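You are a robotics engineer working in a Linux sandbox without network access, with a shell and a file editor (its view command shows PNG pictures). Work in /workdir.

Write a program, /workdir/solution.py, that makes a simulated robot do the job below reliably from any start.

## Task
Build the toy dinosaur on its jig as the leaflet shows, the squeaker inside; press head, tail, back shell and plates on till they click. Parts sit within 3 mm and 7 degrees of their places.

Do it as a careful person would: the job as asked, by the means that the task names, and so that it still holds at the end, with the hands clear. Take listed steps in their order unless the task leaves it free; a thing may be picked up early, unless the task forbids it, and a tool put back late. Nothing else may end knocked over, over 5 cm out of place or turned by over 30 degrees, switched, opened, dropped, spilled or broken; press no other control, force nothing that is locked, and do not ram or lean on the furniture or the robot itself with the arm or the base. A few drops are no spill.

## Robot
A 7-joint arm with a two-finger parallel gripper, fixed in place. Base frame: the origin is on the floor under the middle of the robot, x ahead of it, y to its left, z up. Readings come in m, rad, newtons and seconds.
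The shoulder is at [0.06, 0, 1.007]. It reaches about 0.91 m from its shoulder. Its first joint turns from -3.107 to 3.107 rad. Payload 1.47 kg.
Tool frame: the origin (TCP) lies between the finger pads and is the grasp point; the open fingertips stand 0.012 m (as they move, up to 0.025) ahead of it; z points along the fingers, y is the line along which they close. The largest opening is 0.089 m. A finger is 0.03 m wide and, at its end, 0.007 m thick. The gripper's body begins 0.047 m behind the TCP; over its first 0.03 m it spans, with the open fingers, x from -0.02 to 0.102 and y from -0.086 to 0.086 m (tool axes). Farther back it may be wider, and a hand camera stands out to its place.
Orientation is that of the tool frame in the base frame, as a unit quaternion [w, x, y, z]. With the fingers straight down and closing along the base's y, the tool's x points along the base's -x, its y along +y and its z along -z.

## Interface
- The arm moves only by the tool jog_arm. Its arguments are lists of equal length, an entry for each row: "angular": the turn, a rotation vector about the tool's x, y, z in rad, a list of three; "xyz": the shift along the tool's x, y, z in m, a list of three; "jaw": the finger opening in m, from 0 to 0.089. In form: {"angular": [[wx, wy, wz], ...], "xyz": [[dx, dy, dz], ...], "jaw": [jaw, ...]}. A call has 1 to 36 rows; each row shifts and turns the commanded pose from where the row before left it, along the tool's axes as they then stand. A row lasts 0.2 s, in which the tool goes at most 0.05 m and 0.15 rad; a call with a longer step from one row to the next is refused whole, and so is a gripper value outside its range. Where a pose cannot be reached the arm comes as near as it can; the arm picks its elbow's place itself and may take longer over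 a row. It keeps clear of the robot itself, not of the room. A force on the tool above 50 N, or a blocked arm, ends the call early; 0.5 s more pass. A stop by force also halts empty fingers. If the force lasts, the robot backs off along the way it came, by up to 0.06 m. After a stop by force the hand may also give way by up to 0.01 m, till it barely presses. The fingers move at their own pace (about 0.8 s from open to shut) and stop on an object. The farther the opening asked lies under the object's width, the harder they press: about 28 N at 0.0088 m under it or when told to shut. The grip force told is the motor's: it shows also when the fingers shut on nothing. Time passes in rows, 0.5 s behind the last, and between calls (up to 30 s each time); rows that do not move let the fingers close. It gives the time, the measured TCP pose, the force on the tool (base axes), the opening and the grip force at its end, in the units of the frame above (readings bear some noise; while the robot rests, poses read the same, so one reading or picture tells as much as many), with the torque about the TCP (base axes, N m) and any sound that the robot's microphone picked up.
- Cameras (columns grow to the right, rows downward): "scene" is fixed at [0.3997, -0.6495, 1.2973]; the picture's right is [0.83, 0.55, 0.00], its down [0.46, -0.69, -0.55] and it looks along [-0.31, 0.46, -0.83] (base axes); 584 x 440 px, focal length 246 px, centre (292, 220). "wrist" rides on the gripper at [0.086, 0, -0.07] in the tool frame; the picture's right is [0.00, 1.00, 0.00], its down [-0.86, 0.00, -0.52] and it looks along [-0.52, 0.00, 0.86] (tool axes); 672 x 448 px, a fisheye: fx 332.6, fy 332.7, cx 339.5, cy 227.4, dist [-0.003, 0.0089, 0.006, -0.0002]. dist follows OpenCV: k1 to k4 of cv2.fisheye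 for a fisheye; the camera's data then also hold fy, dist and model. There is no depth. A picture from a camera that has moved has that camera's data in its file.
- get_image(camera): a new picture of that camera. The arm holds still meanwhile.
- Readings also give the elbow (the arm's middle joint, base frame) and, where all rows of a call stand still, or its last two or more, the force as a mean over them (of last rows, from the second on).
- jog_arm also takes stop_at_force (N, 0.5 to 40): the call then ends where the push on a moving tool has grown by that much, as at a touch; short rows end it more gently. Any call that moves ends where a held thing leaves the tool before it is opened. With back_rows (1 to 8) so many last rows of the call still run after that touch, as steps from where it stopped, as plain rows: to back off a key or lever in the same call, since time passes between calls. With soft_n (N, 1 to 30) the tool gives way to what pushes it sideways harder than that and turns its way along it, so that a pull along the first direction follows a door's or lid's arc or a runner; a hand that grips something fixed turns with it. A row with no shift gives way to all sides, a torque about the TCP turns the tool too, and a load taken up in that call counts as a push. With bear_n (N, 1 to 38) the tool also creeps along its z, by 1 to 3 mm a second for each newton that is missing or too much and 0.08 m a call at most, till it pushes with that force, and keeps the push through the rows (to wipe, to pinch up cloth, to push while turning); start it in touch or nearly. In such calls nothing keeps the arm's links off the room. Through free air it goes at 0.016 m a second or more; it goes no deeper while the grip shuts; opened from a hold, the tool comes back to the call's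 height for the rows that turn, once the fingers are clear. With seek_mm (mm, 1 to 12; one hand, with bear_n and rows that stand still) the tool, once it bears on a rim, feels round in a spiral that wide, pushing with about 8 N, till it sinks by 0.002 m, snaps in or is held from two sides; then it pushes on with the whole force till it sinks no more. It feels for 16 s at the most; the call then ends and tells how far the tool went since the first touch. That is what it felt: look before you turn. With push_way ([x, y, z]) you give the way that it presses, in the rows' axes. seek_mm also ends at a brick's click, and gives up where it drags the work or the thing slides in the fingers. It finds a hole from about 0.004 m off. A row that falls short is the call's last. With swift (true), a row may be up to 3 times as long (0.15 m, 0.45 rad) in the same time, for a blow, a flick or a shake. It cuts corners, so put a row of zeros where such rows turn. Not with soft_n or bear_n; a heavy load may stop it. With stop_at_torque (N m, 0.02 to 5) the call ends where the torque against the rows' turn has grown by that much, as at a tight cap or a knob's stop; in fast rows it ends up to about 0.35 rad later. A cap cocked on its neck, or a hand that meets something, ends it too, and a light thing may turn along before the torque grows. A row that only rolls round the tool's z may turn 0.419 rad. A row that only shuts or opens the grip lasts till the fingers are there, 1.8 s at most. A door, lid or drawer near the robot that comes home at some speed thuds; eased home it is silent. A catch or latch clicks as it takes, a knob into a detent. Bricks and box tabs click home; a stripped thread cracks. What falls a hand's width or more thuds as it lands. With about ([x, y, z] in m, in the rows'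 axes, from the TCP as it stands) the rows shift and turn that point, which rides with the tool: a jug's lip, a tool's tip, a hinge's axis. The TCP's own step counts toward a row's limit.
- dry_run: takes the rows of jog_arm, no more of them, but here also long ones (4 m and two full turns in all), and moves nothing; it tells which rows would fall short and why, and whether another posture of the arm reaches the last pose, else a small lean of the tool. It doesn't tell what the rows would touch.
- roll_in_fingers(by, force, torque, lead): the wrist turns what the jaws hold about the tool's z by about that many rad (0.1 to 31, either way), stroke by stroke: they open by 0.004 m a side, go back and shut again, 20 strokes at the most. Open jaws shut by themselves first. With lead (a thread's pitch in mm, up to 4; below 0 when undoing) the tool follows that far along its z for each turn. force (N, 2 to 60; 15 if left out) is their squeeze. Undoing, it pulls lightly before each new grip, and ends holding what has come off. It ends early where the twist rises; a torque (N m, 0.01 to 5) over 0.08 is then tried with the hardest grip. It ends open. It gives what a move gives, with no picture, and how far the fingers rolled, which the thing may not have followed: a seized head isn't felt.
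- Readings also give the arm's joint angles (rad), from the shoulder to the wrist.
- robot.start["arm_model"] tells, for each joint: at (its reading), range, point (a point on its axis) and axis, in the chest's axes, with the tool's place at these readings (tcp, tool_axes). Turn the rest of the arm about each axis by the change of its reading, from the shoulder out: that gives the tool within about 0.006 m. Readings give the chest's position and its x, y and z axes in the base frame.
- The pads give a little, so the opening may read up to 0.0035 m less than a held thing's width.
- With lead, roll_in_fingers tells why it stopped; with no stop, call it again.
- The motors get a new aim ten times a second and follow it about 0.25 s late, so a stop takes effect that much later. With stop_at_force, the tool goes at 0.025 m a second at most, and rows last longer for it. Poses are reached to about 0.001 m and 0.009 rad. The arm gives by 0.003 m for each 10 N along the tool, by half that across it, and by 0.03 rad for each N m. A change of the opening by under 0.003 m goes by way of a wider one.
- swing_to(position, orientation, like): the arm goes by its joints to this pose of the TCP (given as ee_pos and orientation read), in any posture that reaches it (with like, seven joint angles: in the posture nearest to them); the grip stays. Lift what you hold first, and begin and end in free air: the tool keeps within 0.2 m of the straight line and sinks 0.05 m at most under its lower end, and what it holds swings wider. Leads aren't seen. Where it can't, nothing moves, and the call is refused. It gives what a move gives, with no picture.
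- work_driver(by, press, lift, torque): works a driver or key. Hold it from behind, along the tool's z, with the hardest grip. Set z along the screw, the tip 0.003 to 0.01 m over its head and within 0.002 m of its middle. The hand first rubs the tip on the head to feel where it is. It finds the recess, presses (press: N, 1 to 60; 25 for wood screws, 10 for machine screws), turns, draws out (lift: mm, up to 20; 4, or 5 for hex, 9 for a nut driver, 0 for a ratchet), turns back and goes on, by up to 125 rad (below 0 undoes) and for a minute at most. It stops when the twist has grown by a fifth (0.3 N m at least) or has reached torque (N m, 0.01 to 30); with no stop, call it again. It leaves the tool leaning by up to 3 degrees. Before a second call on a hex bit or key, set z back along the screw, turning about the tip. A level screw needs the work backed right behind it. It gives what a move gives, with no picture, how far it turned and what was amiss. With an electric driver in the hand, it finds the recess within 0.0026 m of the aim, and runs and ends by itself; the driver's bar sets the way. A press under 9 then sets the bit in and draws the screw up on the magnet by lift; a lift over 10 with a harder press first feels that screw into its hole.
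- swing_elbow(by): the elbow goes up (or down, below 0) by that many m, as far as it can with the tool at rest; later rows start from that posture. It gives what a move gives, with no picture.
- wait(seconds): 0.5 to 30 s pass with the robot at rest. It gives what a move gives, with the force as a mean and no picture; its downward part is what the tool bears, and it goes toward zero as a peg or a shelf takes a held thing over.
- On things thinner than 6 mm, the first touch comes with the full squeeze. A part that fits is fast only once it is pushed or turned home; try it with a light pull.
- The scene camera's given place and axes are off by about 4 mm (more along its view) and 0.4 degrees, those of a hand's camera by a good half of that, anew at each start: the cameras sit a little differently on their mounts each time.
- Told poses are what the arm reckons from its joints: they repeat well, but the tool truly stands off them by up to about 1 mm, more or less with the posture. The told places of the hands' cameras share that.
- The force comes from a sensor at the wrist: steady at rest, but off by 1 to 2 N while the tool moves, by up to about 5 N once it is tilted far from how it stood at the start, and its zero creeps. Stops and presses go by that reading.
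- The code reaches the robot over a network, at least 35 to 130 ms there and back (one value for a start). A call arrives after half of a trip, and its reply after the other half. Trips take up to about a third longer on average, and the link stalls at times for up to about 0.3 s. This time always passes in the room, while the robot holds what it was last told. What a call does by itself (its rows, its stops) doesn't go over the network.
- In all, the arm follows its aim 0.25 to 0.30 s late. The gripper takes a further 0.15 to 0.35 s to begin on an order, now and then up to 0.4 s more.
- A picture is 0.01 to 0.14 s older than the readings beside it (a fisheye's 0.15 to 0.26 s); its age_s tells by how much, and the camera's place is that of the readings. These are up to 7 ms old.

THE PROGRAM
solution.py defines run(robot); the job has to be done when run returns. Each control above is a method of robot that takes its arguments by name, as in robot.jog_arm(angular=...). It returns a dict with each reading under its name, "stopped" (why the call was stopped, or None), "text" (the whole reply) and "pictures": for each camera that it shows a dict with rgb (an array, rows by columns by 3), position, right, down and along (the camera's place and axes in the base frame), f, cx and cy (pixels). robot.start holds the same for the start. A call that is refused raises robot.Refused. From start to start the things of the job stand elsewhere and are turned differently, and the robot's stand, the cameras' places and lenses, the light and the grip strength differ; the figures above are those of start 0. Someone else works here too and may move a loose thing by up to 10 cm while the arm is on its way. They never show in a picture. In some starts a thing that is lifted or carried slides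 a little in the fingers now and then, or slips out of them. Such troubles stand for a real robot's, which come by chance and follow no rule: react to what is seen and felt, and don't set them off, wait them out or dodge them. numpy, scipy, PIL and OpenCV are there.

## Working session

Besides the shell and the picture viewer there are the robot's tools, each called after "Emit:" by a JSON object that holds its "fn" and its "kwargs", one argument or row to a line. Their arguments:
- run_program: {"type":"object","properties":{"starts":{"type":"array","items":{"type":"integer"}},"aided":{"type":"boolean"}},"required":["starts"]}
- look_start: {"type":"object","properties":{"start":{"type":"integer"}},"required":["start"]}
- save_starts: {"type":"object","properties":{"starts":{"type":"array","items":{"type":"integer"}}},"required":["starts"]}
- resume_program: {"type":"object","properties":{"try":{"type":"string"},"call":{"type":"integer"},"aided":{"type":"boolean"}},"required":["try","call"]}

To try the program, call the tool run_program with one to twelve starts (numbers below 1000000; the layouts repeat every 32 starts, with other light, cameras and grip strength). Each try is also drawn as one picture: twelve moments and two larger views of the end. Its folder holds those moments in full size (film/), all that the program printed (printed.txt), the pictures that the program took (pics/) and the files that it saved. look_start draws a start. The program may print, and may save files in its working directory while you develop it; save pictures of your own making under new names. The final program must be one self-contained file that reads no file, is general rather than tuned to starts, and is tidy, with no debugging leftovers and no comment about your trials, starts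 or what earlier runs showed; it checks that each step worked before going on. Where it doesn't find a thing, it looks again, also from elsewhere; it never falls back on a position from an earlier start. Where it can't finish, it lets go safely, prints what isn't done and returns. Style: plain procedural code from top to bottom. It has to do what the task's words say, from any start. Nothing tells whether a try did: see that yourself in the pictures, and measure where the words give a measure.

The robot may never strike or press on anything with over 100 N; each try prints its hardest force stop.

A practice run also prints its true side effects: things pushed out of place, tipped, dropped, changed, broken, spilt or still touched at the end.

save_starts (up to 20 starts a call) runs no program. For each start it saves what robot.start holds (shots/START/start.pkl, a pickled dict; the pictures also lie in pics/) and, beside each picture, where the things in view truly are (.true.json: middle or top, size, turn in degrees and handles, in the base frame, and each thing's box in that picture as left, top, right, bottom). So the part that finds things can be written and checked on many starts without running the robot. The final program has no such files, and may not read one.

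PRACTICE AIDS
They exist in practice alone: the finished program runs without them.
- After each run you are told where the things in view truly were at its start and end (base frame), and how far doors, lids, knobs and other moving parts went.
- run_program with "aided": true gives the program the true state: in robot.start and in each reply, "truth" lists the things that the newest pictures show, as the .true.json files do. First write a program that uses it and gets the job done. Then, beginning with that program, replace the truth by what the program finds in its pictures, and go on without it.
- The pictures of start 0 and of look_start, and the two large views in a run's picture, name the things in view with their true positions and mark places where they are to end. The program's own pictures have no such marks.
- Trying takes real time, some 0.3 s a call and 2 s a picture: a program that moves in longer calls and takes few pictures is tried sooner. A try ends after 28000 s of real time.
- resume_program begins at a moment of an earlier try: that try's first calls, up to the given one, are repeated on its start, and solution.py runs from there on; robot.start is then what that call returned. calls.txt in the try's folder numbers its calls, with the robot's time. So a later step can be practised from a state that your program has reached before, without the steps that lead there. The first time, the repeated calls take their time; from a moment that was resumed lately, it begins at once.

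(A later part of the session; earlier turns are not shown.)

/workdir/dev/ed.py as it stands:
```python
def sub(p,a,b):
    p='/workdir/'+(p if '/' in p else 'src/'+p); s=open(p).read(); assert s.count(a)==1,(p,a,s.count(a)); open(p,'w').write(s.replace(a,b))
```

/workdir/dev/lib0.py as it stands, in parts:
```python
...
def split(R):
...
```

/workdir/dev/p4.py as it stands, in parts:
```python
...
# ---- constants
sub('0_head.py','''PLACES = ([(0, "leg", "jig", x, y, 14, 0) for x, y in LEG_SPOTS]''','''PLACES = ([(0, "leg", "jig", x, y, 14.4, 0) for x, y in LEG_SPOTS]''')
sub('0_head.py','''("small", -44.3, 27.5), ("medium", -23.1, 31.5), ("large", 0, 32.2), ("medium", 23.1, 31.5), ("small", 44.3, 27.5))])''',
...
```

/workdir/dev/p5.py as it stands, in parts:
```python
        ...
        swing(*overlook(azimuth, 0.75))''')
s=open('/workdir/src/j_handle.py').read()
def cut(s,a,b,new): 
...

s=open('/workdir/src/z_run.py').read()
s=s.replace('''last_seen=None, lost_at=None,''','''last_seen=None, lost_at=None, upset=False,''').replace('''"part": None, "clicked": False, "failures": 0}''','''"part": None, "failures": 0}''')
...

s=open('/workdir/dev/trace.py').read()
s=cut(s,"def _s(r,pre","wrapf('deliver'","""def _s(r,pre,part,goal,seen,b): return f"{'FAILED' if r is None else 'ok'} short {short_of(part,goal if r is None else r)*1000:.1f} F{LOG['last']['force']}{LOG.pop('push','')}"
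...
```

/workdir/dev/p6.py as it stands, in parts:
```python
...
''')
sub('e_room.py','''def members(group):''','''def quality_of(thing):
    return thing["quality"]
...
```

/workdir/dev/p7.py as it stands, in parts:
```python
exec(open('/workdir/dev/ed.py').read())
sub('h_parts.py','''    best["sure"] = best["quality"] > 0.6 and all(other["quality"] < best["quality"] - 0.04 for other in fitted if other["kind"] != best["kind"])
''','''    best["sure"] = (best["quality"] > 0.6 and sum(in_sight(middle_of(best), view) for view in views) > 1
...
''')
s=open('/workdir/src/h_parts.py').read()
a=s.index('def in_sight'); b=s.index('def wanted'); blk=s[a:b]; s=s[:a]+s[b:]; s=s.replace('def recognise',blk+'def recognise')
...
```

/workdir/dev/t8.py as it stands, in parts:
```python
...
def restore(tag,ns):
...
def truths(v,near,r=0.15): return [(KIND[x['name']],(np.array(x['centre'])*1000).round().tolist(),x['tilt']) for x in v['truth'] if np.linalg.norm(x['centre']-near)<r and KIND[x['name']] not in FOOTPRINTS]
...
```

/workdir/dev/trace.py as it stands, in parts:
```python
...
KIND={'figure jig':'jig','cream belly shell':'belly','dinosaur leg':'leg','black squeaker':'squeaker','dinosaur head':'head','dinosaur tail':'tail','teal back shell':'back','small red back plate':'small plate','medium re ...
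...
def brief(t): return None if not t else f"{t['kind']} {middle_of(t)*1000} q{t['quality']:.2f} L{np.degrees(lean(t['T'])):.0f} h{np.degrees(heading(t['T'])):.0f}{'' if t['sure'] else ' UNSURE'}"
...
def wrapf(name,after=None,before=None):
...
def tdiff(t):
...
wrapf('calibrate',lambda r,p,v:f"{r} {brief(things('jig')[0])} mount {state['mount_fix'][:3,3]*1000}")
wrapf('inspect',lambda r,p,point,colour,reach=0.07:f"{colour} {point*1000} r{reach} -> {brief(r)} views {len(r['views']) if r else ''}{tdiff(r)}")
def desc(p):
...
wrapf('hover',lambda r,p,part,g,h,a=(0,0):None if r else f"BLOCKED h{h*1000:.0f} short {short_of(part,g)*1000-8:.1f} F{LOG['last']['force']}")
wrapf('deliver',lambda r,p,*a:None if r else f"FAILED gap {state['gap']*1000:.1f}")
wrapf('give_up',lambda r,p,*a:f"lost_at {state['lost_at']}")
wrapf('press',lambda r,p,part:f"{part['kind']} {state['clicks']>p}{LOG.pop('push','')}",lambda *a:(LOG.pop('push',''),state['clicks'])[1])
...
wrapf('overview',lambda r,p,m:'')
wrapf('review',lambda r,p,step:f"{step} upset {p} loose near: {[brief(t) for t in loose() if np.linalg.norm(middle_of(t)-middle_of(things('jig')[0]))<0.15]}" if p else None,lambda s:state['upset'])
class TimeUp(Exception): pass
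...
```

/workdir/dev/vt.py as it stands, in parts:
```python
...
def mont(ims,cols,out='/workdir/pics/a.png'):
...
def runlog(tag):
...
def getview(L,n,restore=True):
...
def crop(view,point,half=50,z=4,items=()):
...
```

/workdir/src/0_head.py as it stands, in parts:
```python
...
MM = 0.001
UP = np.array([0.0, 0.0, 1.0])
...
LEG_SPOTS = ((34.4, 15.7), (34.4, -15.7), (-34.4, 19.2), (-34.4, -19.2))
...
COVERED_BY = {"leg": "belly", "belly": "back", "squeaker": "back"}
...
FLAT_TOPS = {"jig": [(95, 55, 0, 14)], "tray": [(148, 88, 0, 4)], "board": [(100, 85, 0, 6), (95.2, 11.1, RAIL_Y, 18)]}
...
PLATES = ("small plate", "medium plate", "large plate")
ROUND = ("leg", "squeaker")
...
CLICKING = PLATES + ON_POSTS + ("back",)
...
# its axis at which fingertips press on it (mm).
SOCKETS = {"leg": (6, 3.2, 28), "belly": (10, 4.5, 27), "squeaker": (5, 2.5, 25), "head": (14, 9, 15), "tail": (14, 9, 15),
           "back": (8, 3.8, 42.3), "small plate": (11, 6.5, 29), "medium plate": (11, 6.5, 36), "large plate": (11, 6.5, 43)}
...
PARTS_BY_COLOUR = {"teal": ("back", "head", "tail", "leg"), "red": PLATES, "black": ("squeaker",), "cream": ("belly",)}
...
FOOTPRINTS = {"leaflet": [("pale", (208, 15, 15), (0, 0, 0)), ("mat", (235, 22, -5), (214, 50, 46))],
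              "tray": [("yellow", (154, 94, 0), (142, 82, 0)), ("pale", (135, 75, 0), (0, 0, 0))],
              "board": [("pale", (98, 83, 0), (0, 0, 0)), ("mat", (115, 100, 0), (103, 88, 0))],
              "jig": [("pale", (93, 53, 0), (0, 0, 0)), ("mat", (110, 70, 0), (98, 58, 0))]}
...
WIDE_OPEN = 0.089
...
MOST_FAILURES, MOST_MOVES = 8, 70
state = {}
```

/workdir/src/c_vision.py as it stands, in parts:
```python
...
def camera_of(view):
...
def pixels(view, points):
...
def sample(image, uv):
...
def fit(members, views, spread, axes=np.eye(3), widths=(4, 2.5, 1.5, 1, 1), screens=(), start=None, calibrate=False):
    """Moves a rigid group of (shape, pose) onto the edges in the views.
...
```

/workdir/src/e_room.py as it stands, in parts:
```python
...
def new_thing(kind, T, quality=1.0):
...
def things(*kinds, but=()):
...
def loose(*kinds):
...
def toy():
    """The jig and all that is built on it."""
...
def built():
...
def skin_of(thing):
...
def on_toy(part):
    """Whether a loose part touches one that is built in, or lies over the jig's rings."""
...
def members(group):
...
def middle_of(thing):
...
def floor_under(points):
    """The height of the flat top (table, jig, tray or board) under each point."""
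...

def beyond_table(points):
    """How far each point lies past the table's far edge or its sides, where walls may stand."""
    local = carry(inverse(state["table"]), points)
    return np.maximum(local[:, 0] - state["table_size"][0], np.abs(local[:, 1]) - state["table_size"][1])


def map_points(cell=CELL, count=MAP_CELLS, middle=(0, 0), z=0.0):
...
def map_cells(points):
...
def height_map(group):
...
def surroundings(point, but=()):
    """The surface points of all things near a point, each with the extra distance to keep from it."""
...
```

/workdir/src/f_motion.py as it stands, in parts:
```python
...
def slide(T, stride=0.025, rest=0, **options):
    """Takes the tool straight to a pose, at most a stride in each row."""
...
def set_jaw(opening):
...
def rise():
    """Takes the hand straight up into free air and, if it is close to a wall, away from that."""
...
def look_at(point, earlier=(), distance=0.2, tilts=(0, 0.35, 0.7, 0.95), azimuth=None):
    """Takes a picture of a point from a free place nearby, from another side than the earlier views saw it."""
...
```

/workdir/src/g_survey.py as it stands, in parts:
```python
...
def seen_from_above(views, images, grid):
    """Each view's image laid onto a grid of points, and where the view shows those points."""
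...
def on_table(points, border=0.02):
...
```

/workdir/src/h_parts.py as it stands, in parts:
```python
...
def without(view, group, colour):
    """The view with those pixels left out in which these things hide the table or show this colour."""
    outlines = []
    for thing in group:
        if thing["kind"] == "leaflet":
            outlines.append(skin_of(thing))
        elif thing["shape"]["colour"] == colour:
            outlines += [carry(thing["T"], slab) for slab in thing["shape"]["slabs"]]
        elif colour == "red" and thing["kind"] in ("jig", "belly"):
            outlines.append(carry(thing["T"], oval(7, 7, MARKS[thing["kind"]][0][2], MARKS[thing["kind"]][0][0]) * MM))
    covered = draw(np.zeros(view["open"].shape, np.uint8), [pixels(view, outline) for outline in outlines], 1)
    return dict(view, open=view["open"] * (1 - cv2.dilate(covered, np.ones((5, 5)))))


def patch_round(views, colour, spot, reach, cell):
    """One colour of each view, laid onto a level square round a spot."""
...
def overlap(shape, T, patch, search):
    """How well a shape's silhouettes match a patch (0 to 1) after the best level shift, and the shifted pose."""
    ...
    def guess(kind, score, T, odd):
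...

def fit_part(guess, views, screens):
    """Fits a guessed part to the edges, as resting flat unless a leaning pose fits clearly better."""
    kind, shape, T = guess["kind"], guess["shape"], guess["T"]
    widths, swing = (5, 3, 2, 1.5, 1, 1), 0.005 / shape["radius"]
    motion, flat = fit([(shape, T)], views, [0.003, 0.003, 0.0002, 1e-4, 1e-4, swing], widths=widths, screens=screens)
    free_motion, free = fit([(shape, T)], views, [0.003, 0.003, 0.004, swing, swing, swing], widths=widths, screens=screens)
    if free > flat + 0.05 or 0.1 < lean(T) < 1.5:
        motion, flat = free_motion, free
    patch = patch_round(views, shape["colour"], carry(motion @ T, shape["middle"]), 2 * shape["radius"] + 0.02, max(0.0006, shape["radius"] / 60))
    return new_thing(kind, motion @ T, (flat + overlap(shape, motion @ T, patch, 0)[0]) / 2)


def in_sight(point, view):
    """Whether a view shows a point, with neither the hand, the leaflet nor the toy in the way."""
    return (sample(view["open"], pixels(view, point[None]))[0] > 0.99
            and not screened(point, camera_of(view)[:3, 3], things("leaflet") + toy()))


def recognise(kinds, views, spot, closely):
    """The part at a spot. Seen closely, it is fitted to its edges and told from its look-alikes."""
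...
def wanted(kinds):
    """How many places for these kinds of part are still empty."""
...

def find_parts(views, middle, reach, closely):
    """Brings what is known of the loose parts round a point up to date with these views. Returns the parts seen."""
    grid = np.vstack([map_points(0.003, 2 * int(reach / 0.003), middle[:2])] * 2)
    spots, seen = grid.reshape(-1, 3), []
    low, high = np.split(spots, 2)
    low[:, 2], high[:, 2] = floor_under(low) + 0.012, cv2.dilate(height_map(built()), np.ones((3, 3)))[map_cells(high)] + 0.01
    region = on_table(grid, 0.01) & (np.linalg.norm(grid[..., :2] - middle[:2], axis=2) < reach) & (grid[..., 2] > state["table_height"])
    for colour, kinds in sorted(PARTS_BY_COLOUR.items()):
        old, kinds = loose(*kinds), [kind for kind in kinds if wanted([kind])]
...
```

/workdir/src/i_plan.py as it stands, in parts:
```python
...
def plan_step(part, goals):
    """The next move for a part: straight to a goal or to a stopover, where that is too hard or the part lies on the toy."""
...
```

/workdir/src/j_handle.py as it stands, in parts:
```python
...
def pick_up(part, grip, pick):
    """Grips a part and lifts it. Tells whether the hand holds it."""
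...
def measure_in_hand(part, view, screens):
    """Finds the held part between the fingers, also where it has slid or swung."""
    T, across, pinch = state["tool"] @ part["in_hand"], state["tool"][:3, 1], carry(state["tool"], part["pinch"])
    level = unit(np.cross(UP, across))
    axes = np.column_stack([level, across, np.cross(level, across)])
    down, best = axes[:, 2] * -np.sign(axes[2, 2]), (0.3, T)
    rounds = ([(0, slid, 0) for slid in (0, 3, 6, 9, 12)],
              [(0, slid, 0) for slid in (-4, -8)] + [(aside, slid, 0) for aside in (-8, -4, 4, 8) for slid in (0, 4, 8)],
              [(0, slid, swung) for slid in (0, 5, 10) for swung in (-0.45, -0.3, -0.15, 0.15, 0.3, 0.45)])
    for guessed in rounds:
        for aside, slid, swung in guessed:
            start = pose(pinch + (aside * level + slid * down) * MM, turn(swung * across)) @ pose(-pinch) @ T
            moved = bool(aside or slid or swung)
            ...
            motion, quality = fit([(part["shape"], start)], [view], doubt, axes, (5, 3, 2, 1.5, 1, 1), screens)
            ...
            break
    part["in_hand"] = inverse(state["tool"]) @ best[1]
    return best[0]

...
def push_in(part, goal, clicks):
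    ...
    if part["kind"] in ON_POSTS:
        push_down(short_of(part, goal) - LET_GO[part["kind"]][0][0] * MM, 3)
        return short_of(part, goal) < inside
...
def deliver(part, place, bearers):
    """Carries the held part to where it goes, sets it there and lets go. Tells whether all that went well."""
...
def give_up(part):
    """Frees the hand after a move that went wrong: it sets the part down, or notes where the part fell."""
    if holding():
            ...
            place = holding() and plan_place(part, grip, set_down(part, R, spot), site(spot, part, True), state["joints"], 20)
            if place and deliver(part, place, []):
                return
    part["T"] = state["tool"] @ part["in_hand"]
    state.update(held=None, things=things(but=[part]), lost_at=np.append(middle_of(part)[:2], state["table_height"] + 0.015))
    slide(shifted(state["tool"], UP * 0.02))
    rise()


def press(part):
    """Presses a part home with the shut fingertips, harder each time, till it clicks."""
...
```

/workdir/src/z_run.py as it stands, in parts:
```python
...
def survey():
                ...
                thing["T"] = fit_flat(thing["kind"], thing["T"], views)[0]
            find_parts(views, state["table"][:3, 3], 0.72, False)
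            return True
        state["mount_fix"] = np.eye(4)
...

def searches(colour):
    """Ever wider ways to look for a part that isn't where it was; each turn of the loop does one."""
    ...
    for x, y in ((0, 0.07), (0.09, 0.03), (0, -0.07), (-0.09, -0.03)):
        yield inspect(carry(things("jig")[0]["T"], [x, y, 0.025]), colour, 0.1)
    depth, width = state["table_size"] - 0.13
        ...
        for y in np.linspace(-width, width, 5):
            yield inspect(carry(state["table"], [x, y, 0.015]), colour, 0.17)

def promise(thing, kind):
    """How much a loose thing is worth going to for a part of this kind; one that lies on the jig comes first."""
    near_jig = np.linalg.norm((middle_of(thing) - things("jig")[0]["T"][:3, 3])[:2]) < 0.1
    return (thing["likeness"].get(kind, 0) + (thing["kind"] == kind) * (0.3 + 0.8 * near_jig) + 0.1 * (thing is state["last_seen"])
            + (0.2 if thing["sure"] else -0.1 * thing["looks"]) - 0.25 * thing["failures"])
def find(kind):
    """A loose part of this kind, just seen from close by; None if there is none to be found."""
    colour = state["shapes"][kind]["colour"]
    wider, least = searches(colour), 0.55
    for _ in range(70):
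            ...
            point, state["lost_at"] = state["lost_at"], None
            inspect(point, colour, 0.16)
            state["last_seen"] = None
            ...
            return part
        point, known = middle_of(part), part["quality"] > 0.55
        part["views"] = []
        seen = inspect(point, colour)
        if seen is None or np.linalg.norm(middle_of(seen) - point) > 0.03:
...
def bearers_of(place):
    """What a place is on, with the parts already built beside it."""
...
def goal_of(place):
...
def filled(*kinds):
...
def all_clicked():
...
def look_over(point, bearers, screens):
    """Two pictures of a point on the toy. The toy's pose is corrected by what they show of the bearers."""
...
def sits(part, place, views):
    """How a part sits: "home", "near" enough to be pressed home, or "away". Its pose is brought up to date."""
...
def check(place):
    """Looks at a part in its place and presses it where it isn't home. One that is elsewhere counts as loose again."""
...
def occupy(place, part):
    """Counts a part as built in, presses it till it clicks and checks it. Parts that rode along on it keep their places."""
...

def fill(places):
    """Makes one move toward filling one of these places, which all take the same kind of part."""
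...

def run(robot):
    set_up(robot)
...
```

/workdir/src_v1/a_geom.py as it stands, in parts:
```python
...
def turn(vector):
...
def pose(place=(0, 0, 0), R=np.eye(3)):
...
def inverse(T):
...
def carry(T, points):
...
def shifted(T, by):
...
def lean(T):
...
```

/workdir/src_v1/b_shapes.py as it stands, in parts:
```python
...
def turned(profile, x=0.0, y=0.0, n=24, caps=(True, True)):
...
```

```bash
cd /workdir && a(){ python3 dev/an.py 023 $1 | grep -v -E "inspect black.*(None|truth leg)|deliver FAILED gap 0.0|give_up lost_at \[" | cut -c1-135; }; a 14 | sed -n '/FORCED DROP head/,$p' | head -16; a 19 | head -32
```

```text
1103s c475 v105 FORCED DROP head [418.5 161. 848.1] 18/51 gap 0.0
1122s c484 v107 review 3 upset True loose near: ['squeaker [454.4 -25.1 746. ] q0.65 L109 h73 UNSURE', 'squeaker [441.2 -129.9 750.3] q
1140s c493 v110 inspect teal [459.6 -25.1 755.1] r0.16 -> None views 
1176s c518 v118 overview 
  ( head c2.1(p0.4 q1.3) y0 s-6 d5 t40/0 m7 )
1265s c549 v124 locate FAILED belly
1265s c549 v124 aim hand q0.78 [0.4 -0.2 -0.3] [0.3 0.2 -0. ] truth [-0.8 -0.4 -0.8] L0 goal None
1265s c549 v124 set_in FAILED short 20.5 F[0.7, -0.2, 0.3] 3N:7.8
1265s c549 v124 deliver FAILED gap 17.9
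1281s c559 v126 hover BLOCKED h16 short 29.3 F[0.5, 0.4, 0.0]
1284s c561 v126 give_up lost_at None
1296s c569 v128 review 3 upset True loose near: ['squeaker [454.4 -25.1 746. ] q0.65 L109 h73 UNSURE', 'squeaker [441.2 -129.9 750.3] q
  ( head c1.6(p0.0 q1.3) y0 s-6 d5 t2/0 m7 )
1341s c584 v131 come_down FAILED at 5.6
1344s c586 v131 pick_up False gap 32.4/18.3
1369s c598 v134 inspect teal [328.8 416.7 780.4] r0.07 -> head [329.4 417. 780. ] q0.85 L2 h153 views 3 truth [-0.6 -1. -1. ] L1
== 19
  ( leg c0.1(p0.0 q0.1) y0 s0 d8 t0/0 m7 )
199s c122 v26 FORCED DROP leg [626.8 -219.2 847.6] 3/45 gap 0.0
209s c131 v28 review 0 upset True loose near: ['small plate [488.3 -241.3 754.5] q0.54 L0 h135 UNSURE', 'squeaker [577.2 -41.3 753. ] q
  ( leg c0.8(p0.2 q0.2) y0 s6 d8 t15/15 m7 )
325s c200 v45 overview 
369s c210 v48 inspect teal [578.9 -274.3 756.6] r0.07 -> leg [578.6 -274.3 751.3] q0.85 L94 h108 views 3 truth [1.6 -0.3 0.3] L94
369s c210 v48 plan_step leg c6.0(p1.2 q2.4) y0 s-8 d3 t49/45 m7
  ( belly c0.0(p0.0 q0.0) y0 s0 d9 t0/0 m7 )
484s c269 v58 FORCED DROP belly [465. -74.8 848.9] 26/32 gap 0.0
494s c278 v60 sits leg away [-0.6 -0.8 0.2] 0.0 cs-1.00
534s c290 v64 review 1 upset True loose near: ['squeaker [364.1 -171.1 753. ] q0.34 L90 h0 UNSURE', 'small plate [486.5 -238.3 754.5] q
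581s c308 v70 overview 
652s c323 v75 inspect teal [479. -61.5 769.3] r0.07 -> None views 
706s c332 v78 inspect teal [430.4 -5.9 764.4] r0.1 -> None views 
742s c341 v81 inspect teal [531.5 -94.7 765.1] r0.1 -> None views 
776s c350 v84 inspect teal [492.6 -185.2 765.2] r0.1 -> None views 
835s c361 v87 inspect teal [377.5 -562.5 754.9] r0.17 -> None views 
982s c395 v98 inspect teal [665. -562.5 754.9] r0.17 -> None views 
1017s c404 v101 inspect teal [665. -331.3 754.9] r0.17 -> None views 
1055s c414 v104 inspect teal [665. -100. 754.9] r0.17 -> None views 
1173s c442 v112 inspect teal [952.5 -562.5 754.9] r0.17 -> None views 
1190s c451 v115 inspect teal [952.5 -331.3 754.9] r0.17 -> None views 
1213s c462 v118 inspect teal [952.5 -100. 754.9] r0.17 -> None views 
1236s c474 v121 inspect teal [952.5 131.2 754.9] r0.17 -> None views 
1250s c484 v124 inspect teal [952.5 362.5 754.9] r0.17 -> None views 
1255s c486 v124 END cpu 564.278073574 [('leg', 1), ('leg', 9), ('belly', 1)]
```

```bash
cd /workdir && a(){ python3 dev/an.py 023 $1 | grep -v -E "inspect black.*(None|truth leg)|deliver FAILED gap 0.0|give_up lost_at \[|None views" | cut -c1-135; }; a 22 | head -22; a 30 | head -24; a 1 | head -24;  a 28 | head -20
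```

```text
== 22
  ( leg c0.4(p0.1 q0.2) y0 s0 d8 t15/15 m7 )
100s c50 v12 HEARD thud
102s c52 v12 FORCED DROP leg [663.9 -275. 904.3] 22/99 gap 0.0
115s c62 v14 review 0 upset True loose near: ['squeaker [330.2 -4.8 753.5] q0.49 L27 h-135 UNSURE', 'squeaker [405.9 -11.6 757.6] q0.45
  ( leg c0.1(p0.0 q0.1) y0 s0 d8 t1/0 m7 )
319s c204 v45 overview 
  ( belly c1.0(p0.0 q0.3) y0 s-8 d9 t0/0 m7 )
434s c259 v57 has_stayed True [0.2 -1. 2.3]
455s c269 v57 HEARD thud
458s c271 v57 FORCED DROP belly [423. 57.7 914.4] 52/70 gap 0.0
471s c282 v59 review 1 upset True loose near: ['squeaker [350.2 -47.2 768.6] q0.35 L17 h45 UNSURE', 'squeaker [343.4 -40. 751.9] q0.54 
1418s c465 v115 inspect black [405.7 13.7 775.6] r0.16 -> squeaker [563.8 -69.3 752.1] q0.86 L0 h41 views 3 truth [1.8 -2.3 0.1] L0
  ( squeaker c0.3(p0.1 q0.1) y0 s0 d6 t15/15 m7 )
1809s c559 v142 FORCED DROP squeaker [370.9 -15.6 865.5] 40/41 gap 0.0
1820s c568 v144 review 2 upset True loose near: ['squeaker [347.2 1. 791.3] q0.46 L153 h125 UNSURE', 'squeaker [396.1 15.3 763.9] q0.57
1850s c580 v148 plan_step squeaker STAGE-lying c13.4(p2.2 q0.4) y0 s12 d3 t39/33 m4
1916s c603 v150 END cpu 1101.592928196 [('leg', 1), ('belly', 1), ('squeaker', 1.25)]
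== 30
  ( leg c0.1(p0.0 q0.1) y0 s0 d8 t0/0 m7 )
103s c49 v12 FORCED DROP leg [502.6 -287.8 873.8] 29/60 gap 0.0
113s c58 v14 review 0 upset True loose near: ['squeaker [389.1 -110. 755.8] q0.50 L42 h-4 UNSURE', 'squeaker [355. -108.7 753.1] q0.54 
253s c146 v32 plan_step leg STAGE-upright c3.5(p0.0 q0.0) y0 s0 d8 t0/0 m7
316s c173 v36 plan_step leg STAGE-upright c11.6(p0.1 q0.0) y0 s0 d8 t0/0 m7
381s c200 v40 plan_step leg STAGE-lying c11.6(p0.4 q1.4) y0 s-12 d3 t29/61 m7
458s c232 v44 plan_step leg STAGE-lying c18.5(p0.2 q0.0) y0 s0 d5 t5/0 m7
503s c259 v48 plan_step leg STAGE-asitis c19.6(p0.3 q0.0) y0 s0 d5 t5/5 m7
575s c285 v52 plan_step leg STAGE-lying c26.5(p0.2 q0.0) y0 s0 d5 t4/0 m7
648s c312 v56 plan_step leg STAGE-asitis c27.5(p0.2 q0.0) y0 s0 d5 t4/4 m7
731s c342 v61 inspect teal [512.5 -132.5 752.1] r0.07 -> leg [511.8 -132.3 750.6] q0.87 L94 h75 views 3 truth [-0.2 -0.3 -0.4] L94
731s c342 v61 plan_step leg STAGE-upright c31.2(p1.2 q8.1) y0 s-8 d3 t49/45 m7
820s c377 v65 plan_step leg STAGE-upright c27.6(p0.1 q0.0) y0 s0 d8 t1/0 m7
890s c404 v69 plan_step leg STAGE-asitis c32.1(p0.1 q0.0) y0 s0 d8 t1/1 m7
960s c431 v73 plan_step leg STAGE-lying c35.6(p0.4 q1.4) y0 s-12 d3 t29/61 m7
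1042s c464 v77 plan_step leg STAGE-lying c42.6(p0.1 q0.1) y0 s0 d5 t4/0 m7
1113s c491 v81 plan_step leg STAGE-upright c41.5(p2.3 q1.3) y0 s3 d3 t33/60 m7
1202s c524 v85 plan_step leg STAGE-asitis c40.0(p0.0 q0.0) y0 s0 d8 t1/1 m7
1271s c551 v89 plan_step leg STAGE-upright c43.6(p0.1 q0.0) y0 s0 d8 t0/0 m7
1340s c578 v93 plan_step leg NONE
1483s c597 v99 END cpu 1273.304778023 [('leg', 8.75)]
== 1
225s c144 v32 plan_step leg STAGE-upright c4.2(p0.1 q0.3) y0 s0 d8 t17/30 m7
300s c174 v36 plan_step leg c5.3(p0.1 q3.9) y0 s-6 d3 t0/0 m7
1300s c621 v135 plan_step medium plate STAGE-lying c20.3(p1.8 q0.4) y2.5 s6 d2 t0/0 m7
1358s c649 v139 plan_step medium plate STAGE-slot c12.4(p3.3 q0.3) y2.5 s-12 d2 t60/30 m7
  ( medium plate c1.5(p0.6 q0.1) y0 s6 d5 t0/0 m7 )
1430s c689 v145 has_stayed True [0.3 -0.1 1.1]
1484s c722 v151 plan_step small plate c6.3(p4.8 q0.4) y0 s6 d4 t30/30 m7
1548s c758 v158 sits head near [2. 0.5 -1.8] -0.0 cs0.65
1565s c765 v160 END cpu 501.644099692 [('leg', 0.25), ('medium plate', 0.5)]
== 28
  ( leg c0.3(p0.1 q0.2) y0 s0 d8 t13/15 m7 )
240s c159 v32 set_in ok short 1.1 F[1.2, 0.6, 0.4] 3N:5.7 5N:0.4 3N:3.0 5N:0.2 3N:5.8 5N:0.4 3N:4.0 5N:0.7 3N:5.4 5N:3.3 8N:0.2
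  ( leg c0.1(p0.0 q0.1) y0 s0 d8 t0/0 m7 )
298s c204 v40 set_in ok short 0.2 F[-0.1, 0.8, 0.5] 3N:5.9 5N:0.4 3N:7.3 5N:2.7
523s c292 v63 inspect black [386.4 175.3 760.1] r0.16 -> squeaker [257.1 190.8 788.4] q0.66 L90 h-0 views 2
  ( back c0.7(p0.1 q0.1) y0 s0 d4 t0/0 m7 )
728s c438 v90 aim hand q0.67 [0.7 0.9 5.4] [2.9 -0.2 -0. ] truth [0.1 0.4 3.1] L3 goal [0.3 0.2 -0.2]
772s c467 v97 plan_step small plate c8.3(p2.0 q1.6) y2.5 s-12 d4 t45/45 m7
832s c506 v104 plan_step medium plate STAGE-lying c19.3(p1.0 q0.5) y2.5 s0 d2 t0/0 m7
858s c519 v106 aim hand q0.55 [-4.6 0.1 -0.3] [0.4 -0. -8.1] truth [2.5 -0.3 -1.2] L89 goal [0. 0. 0.]
877s c532 v108 plan_step medium plate STAGE-asitis c26.8(p3.0 q0.5) y2.5 s-12 d2 t4/4 m7
916s c559 v112 plan_step medium plate STAGE-slot c18.6(p9.3 q0.5) y2.5 s-12 d2 t60/30 m7
954s c580 v114 aim hand q0.30 [0. 0. 0.] [-0. -0. -0.] truth [-0.2 0.9 -1. ] L12 goal [-0.9 -0.9 -0.3]
959s c584 v115 aim hand q0.32 [0.1 0.1 -0.4] [-0.3 0.5 -0.6] truth [-0.5 0.4 0. ] L12 goal [-0.6 -0.9 -0.3]
967s c591 v116 aim hand q0.34 [0.2 -0.1 -0.1] [-0. 0.6 -0.2] truth [-0.3 -0.1 -0.1] L12 goal [1. -0.6 -0. ]
975s c598 v117 aim hand q0.33 [0.5 -0.2 -0.1] [-0.3 0.2 -0.4] truth [-0.8 -0.4 -0.3] L12 goal [2.2 -0.1 0.1]
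983s c605 v118 aim hand q0.32 [-0.1 0.1 -0.3] [0.1 0.5 -0.7] truth [-0.4 -0.3 -0.3] L12 goal [2.2 -0.5 0.1]
991s c612 v119 aim hand q0.32 [-0. -0. -0.1] [-0. -0.1 0.1] truth [-0.7 0.2 -0.6] L16 goal [1.3 -0.4 0.4]
999s c619 v120 aim hand q0.36 [0.3 0. -0.6] [0.2 0.2 -0.2] truth [-1.3 -0.1 -0.4] L17 goal [2.1 0.1 0.4]
```

```bash
cd /workdir && cat > dev/p8.py <<'EOF'
exec(open('/workdir/dev/ed.py').read())
def cut(f,a,b,new):
    p='/workdir/src/'+f; s=open(p).read(); i=s.index(a); j=s.index(b,i) if b else len(s); open(p,'w').write(s[:i]+new+s[j:])
sub('0_head.py','"head": (14, 9, 15), "tail": (14, 9, 15)','"head": (14, 12, 15), "tail": (14, 12, 15)')
sub('j_handle.py','''LET_GO[part["kind"]][0][0] * MM, 3)''','''LET_GO[part["kind"]][0][0] * MM, 4)''')
sub('e_room.py','''def beyond_table(points):''','''def over_jig(points):
    a, b = FLAT_TOPS["jig"][0][:2]
    return np.all(np.abs(carry(inverse(things("jig")[0]["T"]), points)[..., :2]) < np.array([a, b]) * MM, -1)


def beyond_table(points):''')
sub('h_parts.py','''        elif colour == "red" and thing["kind"] in ("jig", "belly"):''','''        elif colour == "black" and thing["kind"] == "jig":
            outlines += [carry(thing["T"], turned([(16, 14), (16, 20)], x, y)[0] * MM) for x, y in LEG_SPOTS]
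        elif colour == "red" and thing["kind"] in ("jig", "belly"):''')
sub('h_parts.py','''        elif thing["shape"]["colour"] == colour:''','''        elif thing["shape"]["colour"] == colour or colour == "black" and thing["kind"] == "leg" and thing["built"]:''')
sub('h_parts.py','''def fit_part(guess, views, screens):''','''def rests(part):
    """Whether a part neither sinks into what is under it (but for the rail's slots) nor floats in the air."""
    skin = skin_of(part)
    floors = floor_under(skin)
    slotted = np.where(floors > state["table_height"] + 17 * MM, state["table_height"] + 8 * MM, floors)
    others = surroundings(middle_of(part), loose(part["kind"]))[:, :3]
    return (np.mean(skin[:, 2] < slotted - 2.5 * MM) < 0.06
            and (np.min(skin[:, 2] - floors) < 3.5 * MM or np.any(cKDTree(skin).query(others, distance_upper_bound=4 * MM)[0] < 1)))


def fit_part(guess, views, screens):''')
sub('h_parts.py','''    return new_thing(kind, motion @ T, (flat + overlap(shape, motion @ T, patch, 0)[0]) / 2)''',
'''    return new_thing(kind, motion @ T, (flat + overlap(shape, motion @ T, patch, 0)[0]) * (0.5 if rests(dict(guess, T=motion @ T)) else 0.3))''')
cut('h_parts.py','def find_parts',None,'''def colour_heat(views, colour, grid):
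    """How strongly the views agree on a colour at each point of two stacked grids; the upper one needs them all."""
    layers, shown = seen_from_above(views, [view["maps"][colour] for view in views], grid)
    low, high = np.split(layers.sum(0) / np.maximum(shown.sum(0), min(len(views), 2)), 2)
    return cv2.GaussianBlur(np.vstack([low, (2 * high - 1).clip(0)]), (0, 0), 4 if colour == "cream" else 1)


def find_parts(views, middle, reach, closely, sought=None):
    """Brings what is known of the loose parts round a point up to date with these views. Returns the parts seen.

    On the jig and on the toy, only the sought kind of part is looked for.
    """
    grid = np.vstack([map_points(0.003, 2 * int(reach / 0.003), middle[:2])] * 2)
    spots, seen = grid.reshape(-1, 3), []
    low, high = np.split(spots, 2)
    low[:, 2], high[:, 2] = floor_under(low) + 0.012, cv2.dilate(height_map(built()), np.ones((3, 3)))[map_cells(high)] + 0.01
    region = on_table(grid, 0.01) & (np.linalg.norm(grid[..., :2] - middle[:2], axis=2) < reach) & (grid[..., 2] > state["table_height"])
    at_toy = over_jig(grid) | (np.arange(len(grid)) >= len(grid) // 2)[:, None]
    for colour, kinds in sorted(PARTS_BY_COLOUR.items()):
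        old, needed, new = loose(*kinds), [kind for kind in kinds if wanted([kind])], []
        left = [without(view, things(but=old), colour) for view in views]
        heat = colour_heat(left, colour, grid) * (region & (~at_toy | (sought in needed)))
        for _ in range(16 if needed else 0):
            spot = spots[heat.argmax()]
            if heat.max() < (0.2 if colour in ("red", "black") else 0.3):
                break
            showing = [view for view in left if sample(view["open"], pixels(view, spot[None]))[0] > 0.99] or left
            nearest = sorted(showing, key=lambda view: np.linalg.norm(camera_of(view)[:3, 3] - spot))[:4]
            part = recognise([sought] if at_toy.flat[heat.argmax()] else needed, nearest, spot, closely)
            heat[np.linalg.norm(grid - spot, axis=2) < (0.05 if colour == "cream" else 0.014)] = 0
            least = 0.3 if not closely else 0.55 if over_jig(middle_of(part)) else 0.45
            if part["quality"] > least and on_table(middle_of(part), 0):
                new.append(part)
                left = [without(view, [part], colour) for view in left]
                heat[cKDTree(skin_of(part)[:, :2]).query(grid[..., :2], distance_upper_bound=0.012)[0] < 1] = 0
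        for thing in old:
            place = middle_of(thing)
            same = [part for part in new if np.linalg.norm(place - middle_of(part)) < 0.5 * thing["shape"]["radius"] + 0.005]
            searched = np.linalg.norm((place - middle)[:2]) < reach - 0.01 and (thing["kind"] == sought or not over_jig(place))
            if same or searched and (sum(in_sight(place, view) for view in views) > 1 or closely and over_jig(place)):
                state["things"] = things(but=[thing])
            for part in same:
                part.update({key: thing[key] for key in ("looks", "stops", "failures")})
        if closely and sum(thing["sure"] for thing in loose(*kinds) + new) >= wanted(kinds):
            new = [part for part in new if part["sure"] or part["quality"] > 0.6]
        state["things"] += new
        seen += new
    return seen


def inspect(point, kind, reach=0.07):
    """Looks for a kind of part at a place from close by, from more sides while the nearest one of its colour is in doubt."""
    set_jaw(WIDE_OPEN)
    views, part, colour = [], None, state["shapes"][kind]["colour"]
    for count in range(4):
        ends = None if part is None or part["kind"] not in ROUND or lean(part["T"]) < 1 else np.arctan2(*part["T"][1::-1, 2]) + np.pi * count
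        view = look_at(point, views if ends is None else (), distance=0.13 + reach, azimuth=ends)
        views += [view] if view else []
        if count and views:
            seen = [thing for thing in find_parts(views, point, reach, True, kind) if thing["shape"]["colour"] == colour]
            part = min(seen, key=lambda thing: np.linalg.norm(middle_of(thing) - point), default=None)
            if part is None and count > 1 or part and part["sure"]:
                break
            point = point if part is None else middle_of(part)
    if part:
        part["looks"] += 1
    state["last_seen"] = part
    return part
''')
sub('z_run.py','def searches(colour):','def searches(kind):')
sub('z_run.py','''state["table"][:3, 3], 0.72, False)
    for x, y''','''state["table"][:3, 3], 0.72, False)
    for x, y''')
sub('z_run.py','[x, y, 0.025]), colour, 0.1)','[x, y, 0.025]), kind, 0.1)')
sub('z_run.py','[x, y, 0.015]), colour, 0.17)','[x, y, 0.015]), kind, 0.17)')
sub('z_run.py','''    near_jig = np.linalg.norm((middle_of(thing) - things("jig")[0]["T"][:3, 3])[:2]) < 0.1
''','''    near_jig = thing["quality"] > 0.6 and over_jig(middle_of(thing))
''')
sub('z_run.py','''    colour = state["shapes"][kind]["colour"]
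    wider, least = searches(colour), 0.55''','''    wider, least, colour = searches(kind), 0.55, state["shapes"][kind]["colour"]''')
sub('z_run.py','inspect(point, colour, 0.16)','inspect(point, kind, 0.16)')
sub('z_run.py','''        point, known = middle_of(part), part["quality"] > 0.55
''','''        point, known = middle_of(part), part["sure"] or not part["views"] and part["quality"] > 0.55
''')
sub('z_run.py','inspect(point, colour)','inspect(point, kind)')
cut('z_run.py','def fill(places)','def run(robot)','''def look_over_toy():
    jig, top = things("jig")[0], max(thing["T"][2, 3] for thing in toy())
    return look_over(np.append(jig["T"][:2, 3], top + 0.015), [jig], [])


def after_fall(kind):
    """Looks whether a part has fallen onto the toy, or even into its place."""
    views = look_over_toy()
    for place in [place for place in state["places"] if place["kind"] == kind and place["part"] is None]:
        part = new_thing(kind, goal_of(place))
        if sits(part, place, views) != "away":
            state["things"].append(part)
            state["lost_at"] = None
            return occupy(place, part)
    if any(part["kind"] == kind and part["sure"] and over_jig(middle_of(part))
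           for part in find_parts(views, middle_of(things("jig")[0]), 0.13, True, kind)):
        state["lost_at"] = None


def review(step):
    """Checks all that can be seen of the toy as far as it is built, since one part may have disturbed another."""
    views, state["upset"] = look_over_toy(), False
    for place in filled():
        if place["step"] <= step and not filled(COVERED_BY.get(place["kind"])) and sits(place["part"], place, views) != "home":
            check(place)
    for place in filled(*CLICKING)[::-1]:
        if place["step"] == step and not all_clicked():
            press(place["part"])


def fill(places):
    """Makes one move toward filling one of these places, which all take the same kind of part."""
    part = find(places[0]["kind"])
    if part and state["upset"] and not on_toy(part):
        return review(places[0]["step"])
    plan = part and plan_step(part, [goal_of(place) for place in places])
    state.update(last_seen=None, clicks=min(state["clicks"], len(filled(*CLICKING))))
    if not plan:
        places[0]["failures"] += 1 if part else MOST_FAILURES
        if part:
            part["failures"] += 1
            state["things"] = things(but=[thing for thing in loose() if over_jig(middle_of(thing)) and thing is not part])
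        return
    place = min(places, key=lambda place: np.linalg.norm(goal_of(place)[:3, 3] - plan["place"]["goal"][:3, 3]))
    state["upset"] = on_toy(part)
    if not (pick_up(part, plan["grip"], plan["pick"]) and deliver(part, plan["place"], plan.get("bearers", bearers_of(place)))):
        place["failures"] += 1
        part["failures"] += 1
        if state["held"]:
            state["upset"] = True
            if not give_up(part):
                after_fall(part["kind"])
    elif "stop" in plan:
        place["failures"] += 0.25
        part.update(stops=part["stops"] + (plan["stop"],), failures=-1, looks=0)
    else:
        occupy(place, part)


def build():
    """Fills the places in the leaflet's order. The toy is reviewed after each step of several parts."""
    for _ in range(MOST_MOVES):
        empty = [place for place in state["places"] if place["part"] is None]
        if not empty or empty[0]["failures"] >= MOST_FAILURES:
            return
        fill([place for place in empty if place is empty[0] or place["kind"] == empty[0]["kind"] == "leg"])
        places = [place for place in state["places"] if place["step"] == empty[0]["step"]]
        if (len(places) > 1 or state["upset"]) and all(place["part"] for place in places):
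            review(empty[0]["step"])


''')
sub('j_handle.py','''it sets the part down, or notes where the part fell."""''','''it sets the part down (and returns True), or notes where it fell."""''')
sub('j_handle.py','''            if place and deliver(part, place, []):
                return
''','''            if place and deliver(part, place, []):
                return True
''')
sub('j_handle.py','''    slide(shifted(state["tool"], UP * 0.02))
    rise()
''','''    slide(shifted(state["tool"], UP * 0.02))
    rise()
    return False
''')
sub('dev/trace.py','''lambda r,p,point,colour,reach=0.07:f"{colour}''','''lambda r,p,point,colour,reach=0.07:f"{colour.split()[0]}''')
sub('dev/trace.py','''wrapf('review',lambda r,p,step:f"{step} upset {p} loose near: {[brief(t) for t in loose() if np.linalg.norm(middle_of(t)-middle_of(things('jig')[0]))<0.15]}" if p else None,lambda s:state['upset'])''',
'''wrapf('after_fall',lambda r,p,k:' | '.join(brief(t)+tdiff(t) for t in loose() if over_jig(middle_of(t))) or None)''')
sub('dev/trace.py','''wrapf('give_up',lambda r,p,*a:f"lost_at {state['lost_at']}")''','''wrapf('give_up',lambda r,p,*a:'set down' if r else f"LOST {p['kind']}",lambda part:part)''')
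sub('dev/trace.py',"""None if r else f"FAILED gap {state['gap']*1000:.1f}")""","""None if r or state['gap']<0.003 else f"FAILED gap {state['gap']*1000:.1f}")""")
EOF
python3 dev/p8.py; cat > dev/t9.py <<'EOF'
exec(open('/workdir/dev/t8.py').read().split("if __name__")[0])
ims=[]
for tag,ns,kind in (('023_start19',[58,59],'belly'),('023_start14',[49,50],'belly'),('023_start22',[57,58],'belly'),('023_start22',[142,143],'squeaker'),('023_start14',[26,27],'leg'),('023_start14',[70,71],'squeaker')):
    L,V=restore(tag,ns); state['things']=[t for t in things() if t['built'] or t['kind'] in FOOTPRINTS or not over_jig(middle_of(t))]; p=middle_of(things('jig')[0])
    t0=time.time(); seen=find_parts(V,p,0.13,True,kind); print(tag,[brief(t) for t in seen if t['kind']==kind or not t['sure']],round(time.time()-t0,1),[x for x in truths(V[-1],p) if x[0]==kind and (kind!='leg' or x[2]>3)])
    if tag=='023_start19': ims+=[crop(v,p+[0,0.04,.02],130,1.7,members(seen)) for v in V]
L=runlog('023_start28'); v=getview(L,115); part=[t for t in loose('medium plate') if 'in_hand' in t][-1]; ims.append(crop(v,v['tool'][:3,3],55,4,[(part['shape'],v['tool']@part['in_hand'])]))
mont(ims,3)
EOF
OMP_NUM_THREADS=1 python3 dev/t9.py
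```

```text
023_start19 ['belly [483.4 -18.9 773.1] q0.57 L36 h105 UNSURE', 'head [ 342.8 -171.2  754.9] q0.70 L0 h-134 UNSURE'] 10.9 [('belly', [480.0, -16.0, 777.0], 31)]
023_start14 ['squeaker [ 480.  -235.   752.4] q0.92 L0 h4 UNSURE'] 7.2 [('belly', [463.0, -12.0, 775.0], 32)]
023_start22 ['belly [415.2  91.  759. ] q0.55 L0 h15 UNSURE'] 5.5 [('belly', [418.0, 90.0, 761.0], 6)]
023_start22 ['squeaker [386.1   4.1 808.6] q0.66 L83 h19 UNSURE', 'squeaker [357.2   7.  786. ] q0.63 L116 h119 UNSURE'] 16.0 [('squeaker', [386.0, 5.0, 810.0], 100)]
023_start14 ['squeaker [ 479.8 -235.2  752.6] q0.91 L0 h-0 UNSURE', 'leg [581.1 -27.9 754. ] q0.86 L0 h-0 UNSURE'] 1.6 []
023_start14 ['squeaker [ 479.9 -235.2  752.9] q0.75 L0 h-1'] 5.3 [('squeaker', [479.0, -233.0, 752.0], 0)]
```

View /workdir/pics/a.png

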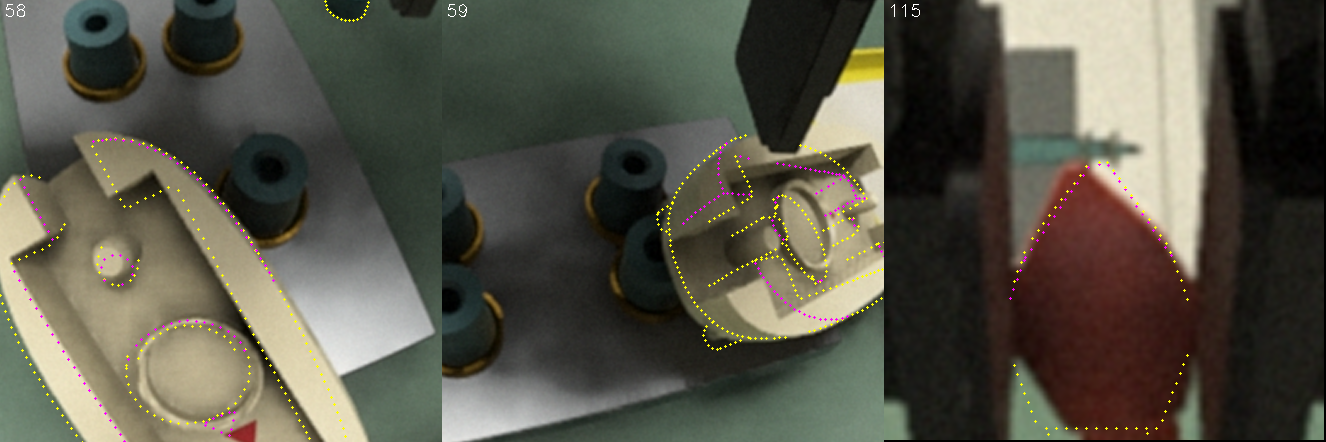

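```bash
cd /workdir && cat > dev/p9.py <<'EOF'
exec(open('/workdir/dev/ed.py').read())
def cut(f,a,b,new):
    p='/workdir/src/'+f; s=open(p).read(); i=s.index(a); j=s.index(b,i) if b else len(s); open(p,'w').write(s[:i]+new+s[j:])
cut('h_parts.py','def rests','def in_sight','''def rests(part):
    """Whether a part neither floats in the air nor sinks into the toy or a flat top (but for the rail's slots)."""
    skin = skin_of(part)
    floors = floor_under(skin)
    slotted = np.where(floors > state["table_height"] + 17 * MM, state["table_height"] + 8 * MM, floors)
    others = surroundings(middle_of(part), loose(part["kind"]))[:, :3]
    for thing in built() if part["kind"] != "back" and np.linalg.norm(middle_of(part) - middle_of(toy()[0])) < 0.2 else ():
        points = carry(inverse(part["T"]), skin_of(thing))
        for faces in (ConvexHull(slab).equations for slab in part["shape"]["slabs"]):
            if np.sum(np.max(points @ faces[:, :3].T + faces[:, 3], 1) < -3 * MM) > 8:
                return False
    return (np.mean(skin[:, 2] < slotted - 2.5 * MM) < 0.06
            and (np.min(skin[:, 2] - floors) < 3.5 * MM or np.any(cKDTree(skin).query(others, distance_upper_bound=4 * MM)[0] < 1)))


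def fit_part(guess, views, screens):
    """Fits a guessed part to the edges, as resting flat unless a leaning pose fits clearly better."""
    def attempt(T, doubt, widths=(5, 3, 2, 1.5, 1, 1)):
        motion, quality = fit([(shape, T)], views, doubt, widths=widths, screens=screens)
        return quality, motion @ T

    kind, shape, swing = guess["kind"], guess["shape"], 0.005 / guess["shape"]["radius"]
    anyhow = np.array([0.003, 0.003, 0.004, swing, swing, swing])
    flat, free = attempt(guess["T"], [0.003, 0.003, 0.0002, 1e-4, 1e-4, swing]), attempt(guess["T"], anyhow)
    for _ in range(2 if max(flat[0], free[0]) < 0.6 else 0):
        free = max(free, attempt(free[1], 2 * anyhow, (12, 9, 7, 5, 4, 3, 2, 1.5, 1, 1)), key=lambda match: match[0])
    quality, T = free if free[0] > flat[0] + 0.05 or 0.1 < lean(guess["T"]) < 1.5 else flat
    patch = patch_round(views, shape["colour"], carry(T, shape["middle"]), 2 * shape["radius"] + 0.02, max(0.0006, shape["radius"] / 60))
    return new_thing(kind, T, (quality + overlap(shape, T, patch, 0)[0]) * (0.5 if rests(dict(guess, T=T)) else 0.3))


''')
cut('j_handle.py','    rounds = ([(0, slid, 0)','    part["in_hand"] = inverse','''    twist = T[:3, 1] if part["kind"] in PLATES and abs(T[:3, 1] @ across) < 0.5 else None
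    rounds = ([(0, slid, 0 * across) for slid in (0, 3, 6, 9, 12)],
              [(0, slid, 0 * across) for slid in (-4, -8)] + [(aside, slid, 0 * across) for aside in (-8, -4, 4, 8) for slid in (0, 4, 8)]
              + [(0, slid, angle * twist) for slid in (0, 4) for angle in (-0.24, -0.12, 0.12, 0.24) if twist is not None],
              [(0, slid, angle * across) for slid in (0, 5, 10) for angle in (-0.6, -0.45, -0.3, -0.15, 0.15, 0.3, 0.45, 0.6)])
    for guessed in rounds:
        for aside, slid, swung in guessed:
            start = pose(pinch + (aside * level + slid * down) * MM, turn(swung)) @ pose(-pinch) @ T
            odd = bool(aside or swung.any())
            moved = odd or slid != 0
            doubt = np.array([0.0008 + 0.001 * odd, 0.0004, 0.001 + 0.001 * moved, 0.008, 0.015 + 0.04 * moved, 0.015])
            if twist is not None:
                doubt[[1, 3, 5]] += 0.0005, 0.04, 0.04
            motion, quality = fit([(part["shape"], start)], [view], doubt, axes, (5, 3, 2, 1.5, 1, 1), screens)
            placed = carry(start @ inverse(T), pinch)
            strain = max(0, np.linalg.norm(carry(motion, placed) - placed) / MM - 1.5)
            best = max(best, (quality - 0.05 * (moved + odd) - 0.08 * strain, motion @ start), key=lambda found: found[0])
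        if best[0] > 0.48:
            break
''')
sub('j_handle.py','0.05 * (moved + odd)','0.05 * moved - 0.05 * odd')
EOF
python3 dev/p9.py; cat >> dev/t9.py <<'EOF'
for n in (113,114,115):
    v=getview(L,n); part=[t for t in loose('medium plate') if 'in_hand' in t][-1]; q=measure_in_hand(part,v,members(things('board'))); T=v['tool']@part['in_hand']; print(round(q,2),np.degrees(lean(T)).round(1),carry(T,part['shape']['middle'])*1000,[x for x in truths(v,T[:3,3],.04)])
EOF
OMP_NUM_THREADS=1 python3 dev/t9.py | cut -c1-230; awk '$1+0>195 && $1+0<245' runs/023_start28/trace.txt | grep -E "aim|plan|pick" | cut -c1-140
```

```text
023_start19 ['head [ 342.8 -171.2  754.9] q0.70 L0 h-134 UNSURE'] 19.9 [('belly', [480.0, -16.0, 777.0], 31)]
023_start14 ['squeaker [ 480.  -235.   752.4] q0.92 L0 h4 UNSURE'] 10.6 [('belly', [463.0, -12.0, 775.0], 32)]
023_start22 ['belly [417.7  90.1 760.9] q0.80 L6 h14'] 7.9 [('belly', [418.0, 90.0, 761.0], 6)]
023_start22 ['squeaker [386.1   4.1 808.6] q0.67 L83 h18 UNSURE'] 26.7 [('squeaker', [386.0, 5.0, 810.0], 100)]
023_start14 ['squeaker [ 479.8 -235.2  752.6] q0.91 L0 h-0 UNSURE', 'leg [581.1 -27.9 754. ] q0.86 L0 h-0 UNSURE'] 1.7 []
023_start14 ['squeaker [ 479.9 -235.2  752.9] q0.75 L0 h-1'] 5.5 [('squeaker', [479.0, -233.0, 752.0], 0)]
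0.76 11.8 [671.714  133.2413 821.3355] [('medium plate', [671.0, 133.0, 822.0], 12)]
0.8 11.9 [671.4246 132.9965 783.2394] [('medium plate', [671.0, 133.0, 783.0], 12)]
0.79 11.7 [671.7299 132.452  783.2222] [('medium plate', [671.0, 133.0, 783.0], 12)]
200s c123 v27 aim hand q0.69 [-0.3  0.8 -0.9] [ 0.2  2.7 -0. ] truth [1.2 0.4 0. ] L2 goal [-0.  -0.4  0.2]
205s c127 v28 aim hand q0.66 [ 0.1  0.2 -0.5] [0.4 0.3 0.1] truth [1.3 0.1 1. ] L1 goal [ 0.3 -0.6  0.4]
212s c134 v29 aim hand q0.66 [ 0.1  0.1 -0.1] [-0.1 -0.2 -0.1] truth [1.3 0.2 1.3] L1 goal [ 0.3 -0.6  0.5]
220s c141 v30 aim hand q0.65 [0.3 0.1 0.3] [-0.  -2.2 -0.1] truth [1.7 0.2 0.8] L3 goal [ 0.3 -0.4  0.3]
227s c148 v31 aim hand q0.70 [ 0.2 -0.  -0.1] [-0.2  0.2 -0.1] truth [0.9 0.3 1.1] L0 goal [ 0.3 -0.4  0.3]
234s c155 v32 aim hand q0.69 [-0.1  0.2 -0.4] [ 0.1  0.1 -0. ] truth [1.  0.5 1.4] L1 goal [ 0.6 -0.5  0.4]
```

```bash
cd /workdir && python3 - <<'EOF'
exec(open('/workdir/dev/ed.py').read())
sub('h_parts.py','''built() if part["kind"] != "back" and np''','''built() if part["kind"] not in ("belly", "back") and np''')
EOF
cat > dev/t10.py <<'EOF'
exec(open('/workdir/dev/t8.py').read().split("if __name__")[0])
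_rec=recognise; _fp=fit_part
def fit_part(g,v,s):
    r=_fp(g,v,s); print('   ',brief(g),'->',brief(r),rests(r)); return r
for tag,ns,kind in (('023_start19',[58,59],'belly'),('023_start14',[49,50],'belly')):
    L,V=restore(tag,ns); state['things']=[t for t in things() if t['built'] or t['kind'] in FOOTPRINTS]; p=middle_of(things('jig')[0])
    x=[x for x in V[-1]['truth'] if KIND[x['name']]==kind][0]; print(x['centre'],x['tilt'],x['yaw'])
    t0=time.time(); r=recognise([kind],V,np.array(x['centre'])+[0,-0.02,0],True); print(brief(r),time.time()-t0)
EOF
OMP_NUM_THREADS=1 python3 dev/t10.py | sed 's/ UNSURE//g' | cut -c1-130
```

```text
[0.48, -0.016, 0.777] 31 -74.0
    belly [481.8 -17.8 773. ] q0.79 L32 h113 -> belly [480.3 -15.7 777.6] q0.83 L31 h107 True
    belly [485.5 -17.8 773. ] q0.73 L0 h110 -> belly [480.3 -15.7 777.6] q0.83 L31 h107 True
belly [480.3 -15.7 777.6] q0.83 L31 h107 1.1854817867279053
[0.463, -0.012, 0.775] 32 -54.0
    belly [461.2  -1.1 765. ] q0.76 L47 h133 -> belly [462.4 -11.6 773.8] q0.80 L32 h126 True
    belly [464.8   8.  762.8] q0.75 L120 h-63 -> belly [464.4   4.1 762.7] q0.34 L120 h-64 False
    belly [466.6   4.4 765.8] q0.73 L120 h117 -> belly [464.4   8.8 762.9] q0.36 L136 h112 False
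    belly [459.4  13.5 758. ] q0.73 L152 h117 -> belly [460.1  13.8 757.9] q0.32 L152 h119 False
    belly [459.4  -6.5 772. ] q0.61 L0 h140 -> belly [461.3 -10.4 765.1] q0.49 L11 h140 True
belly [462.4 -11.6 773.8] q0.80 L32 h126 3.5615956783294678
```

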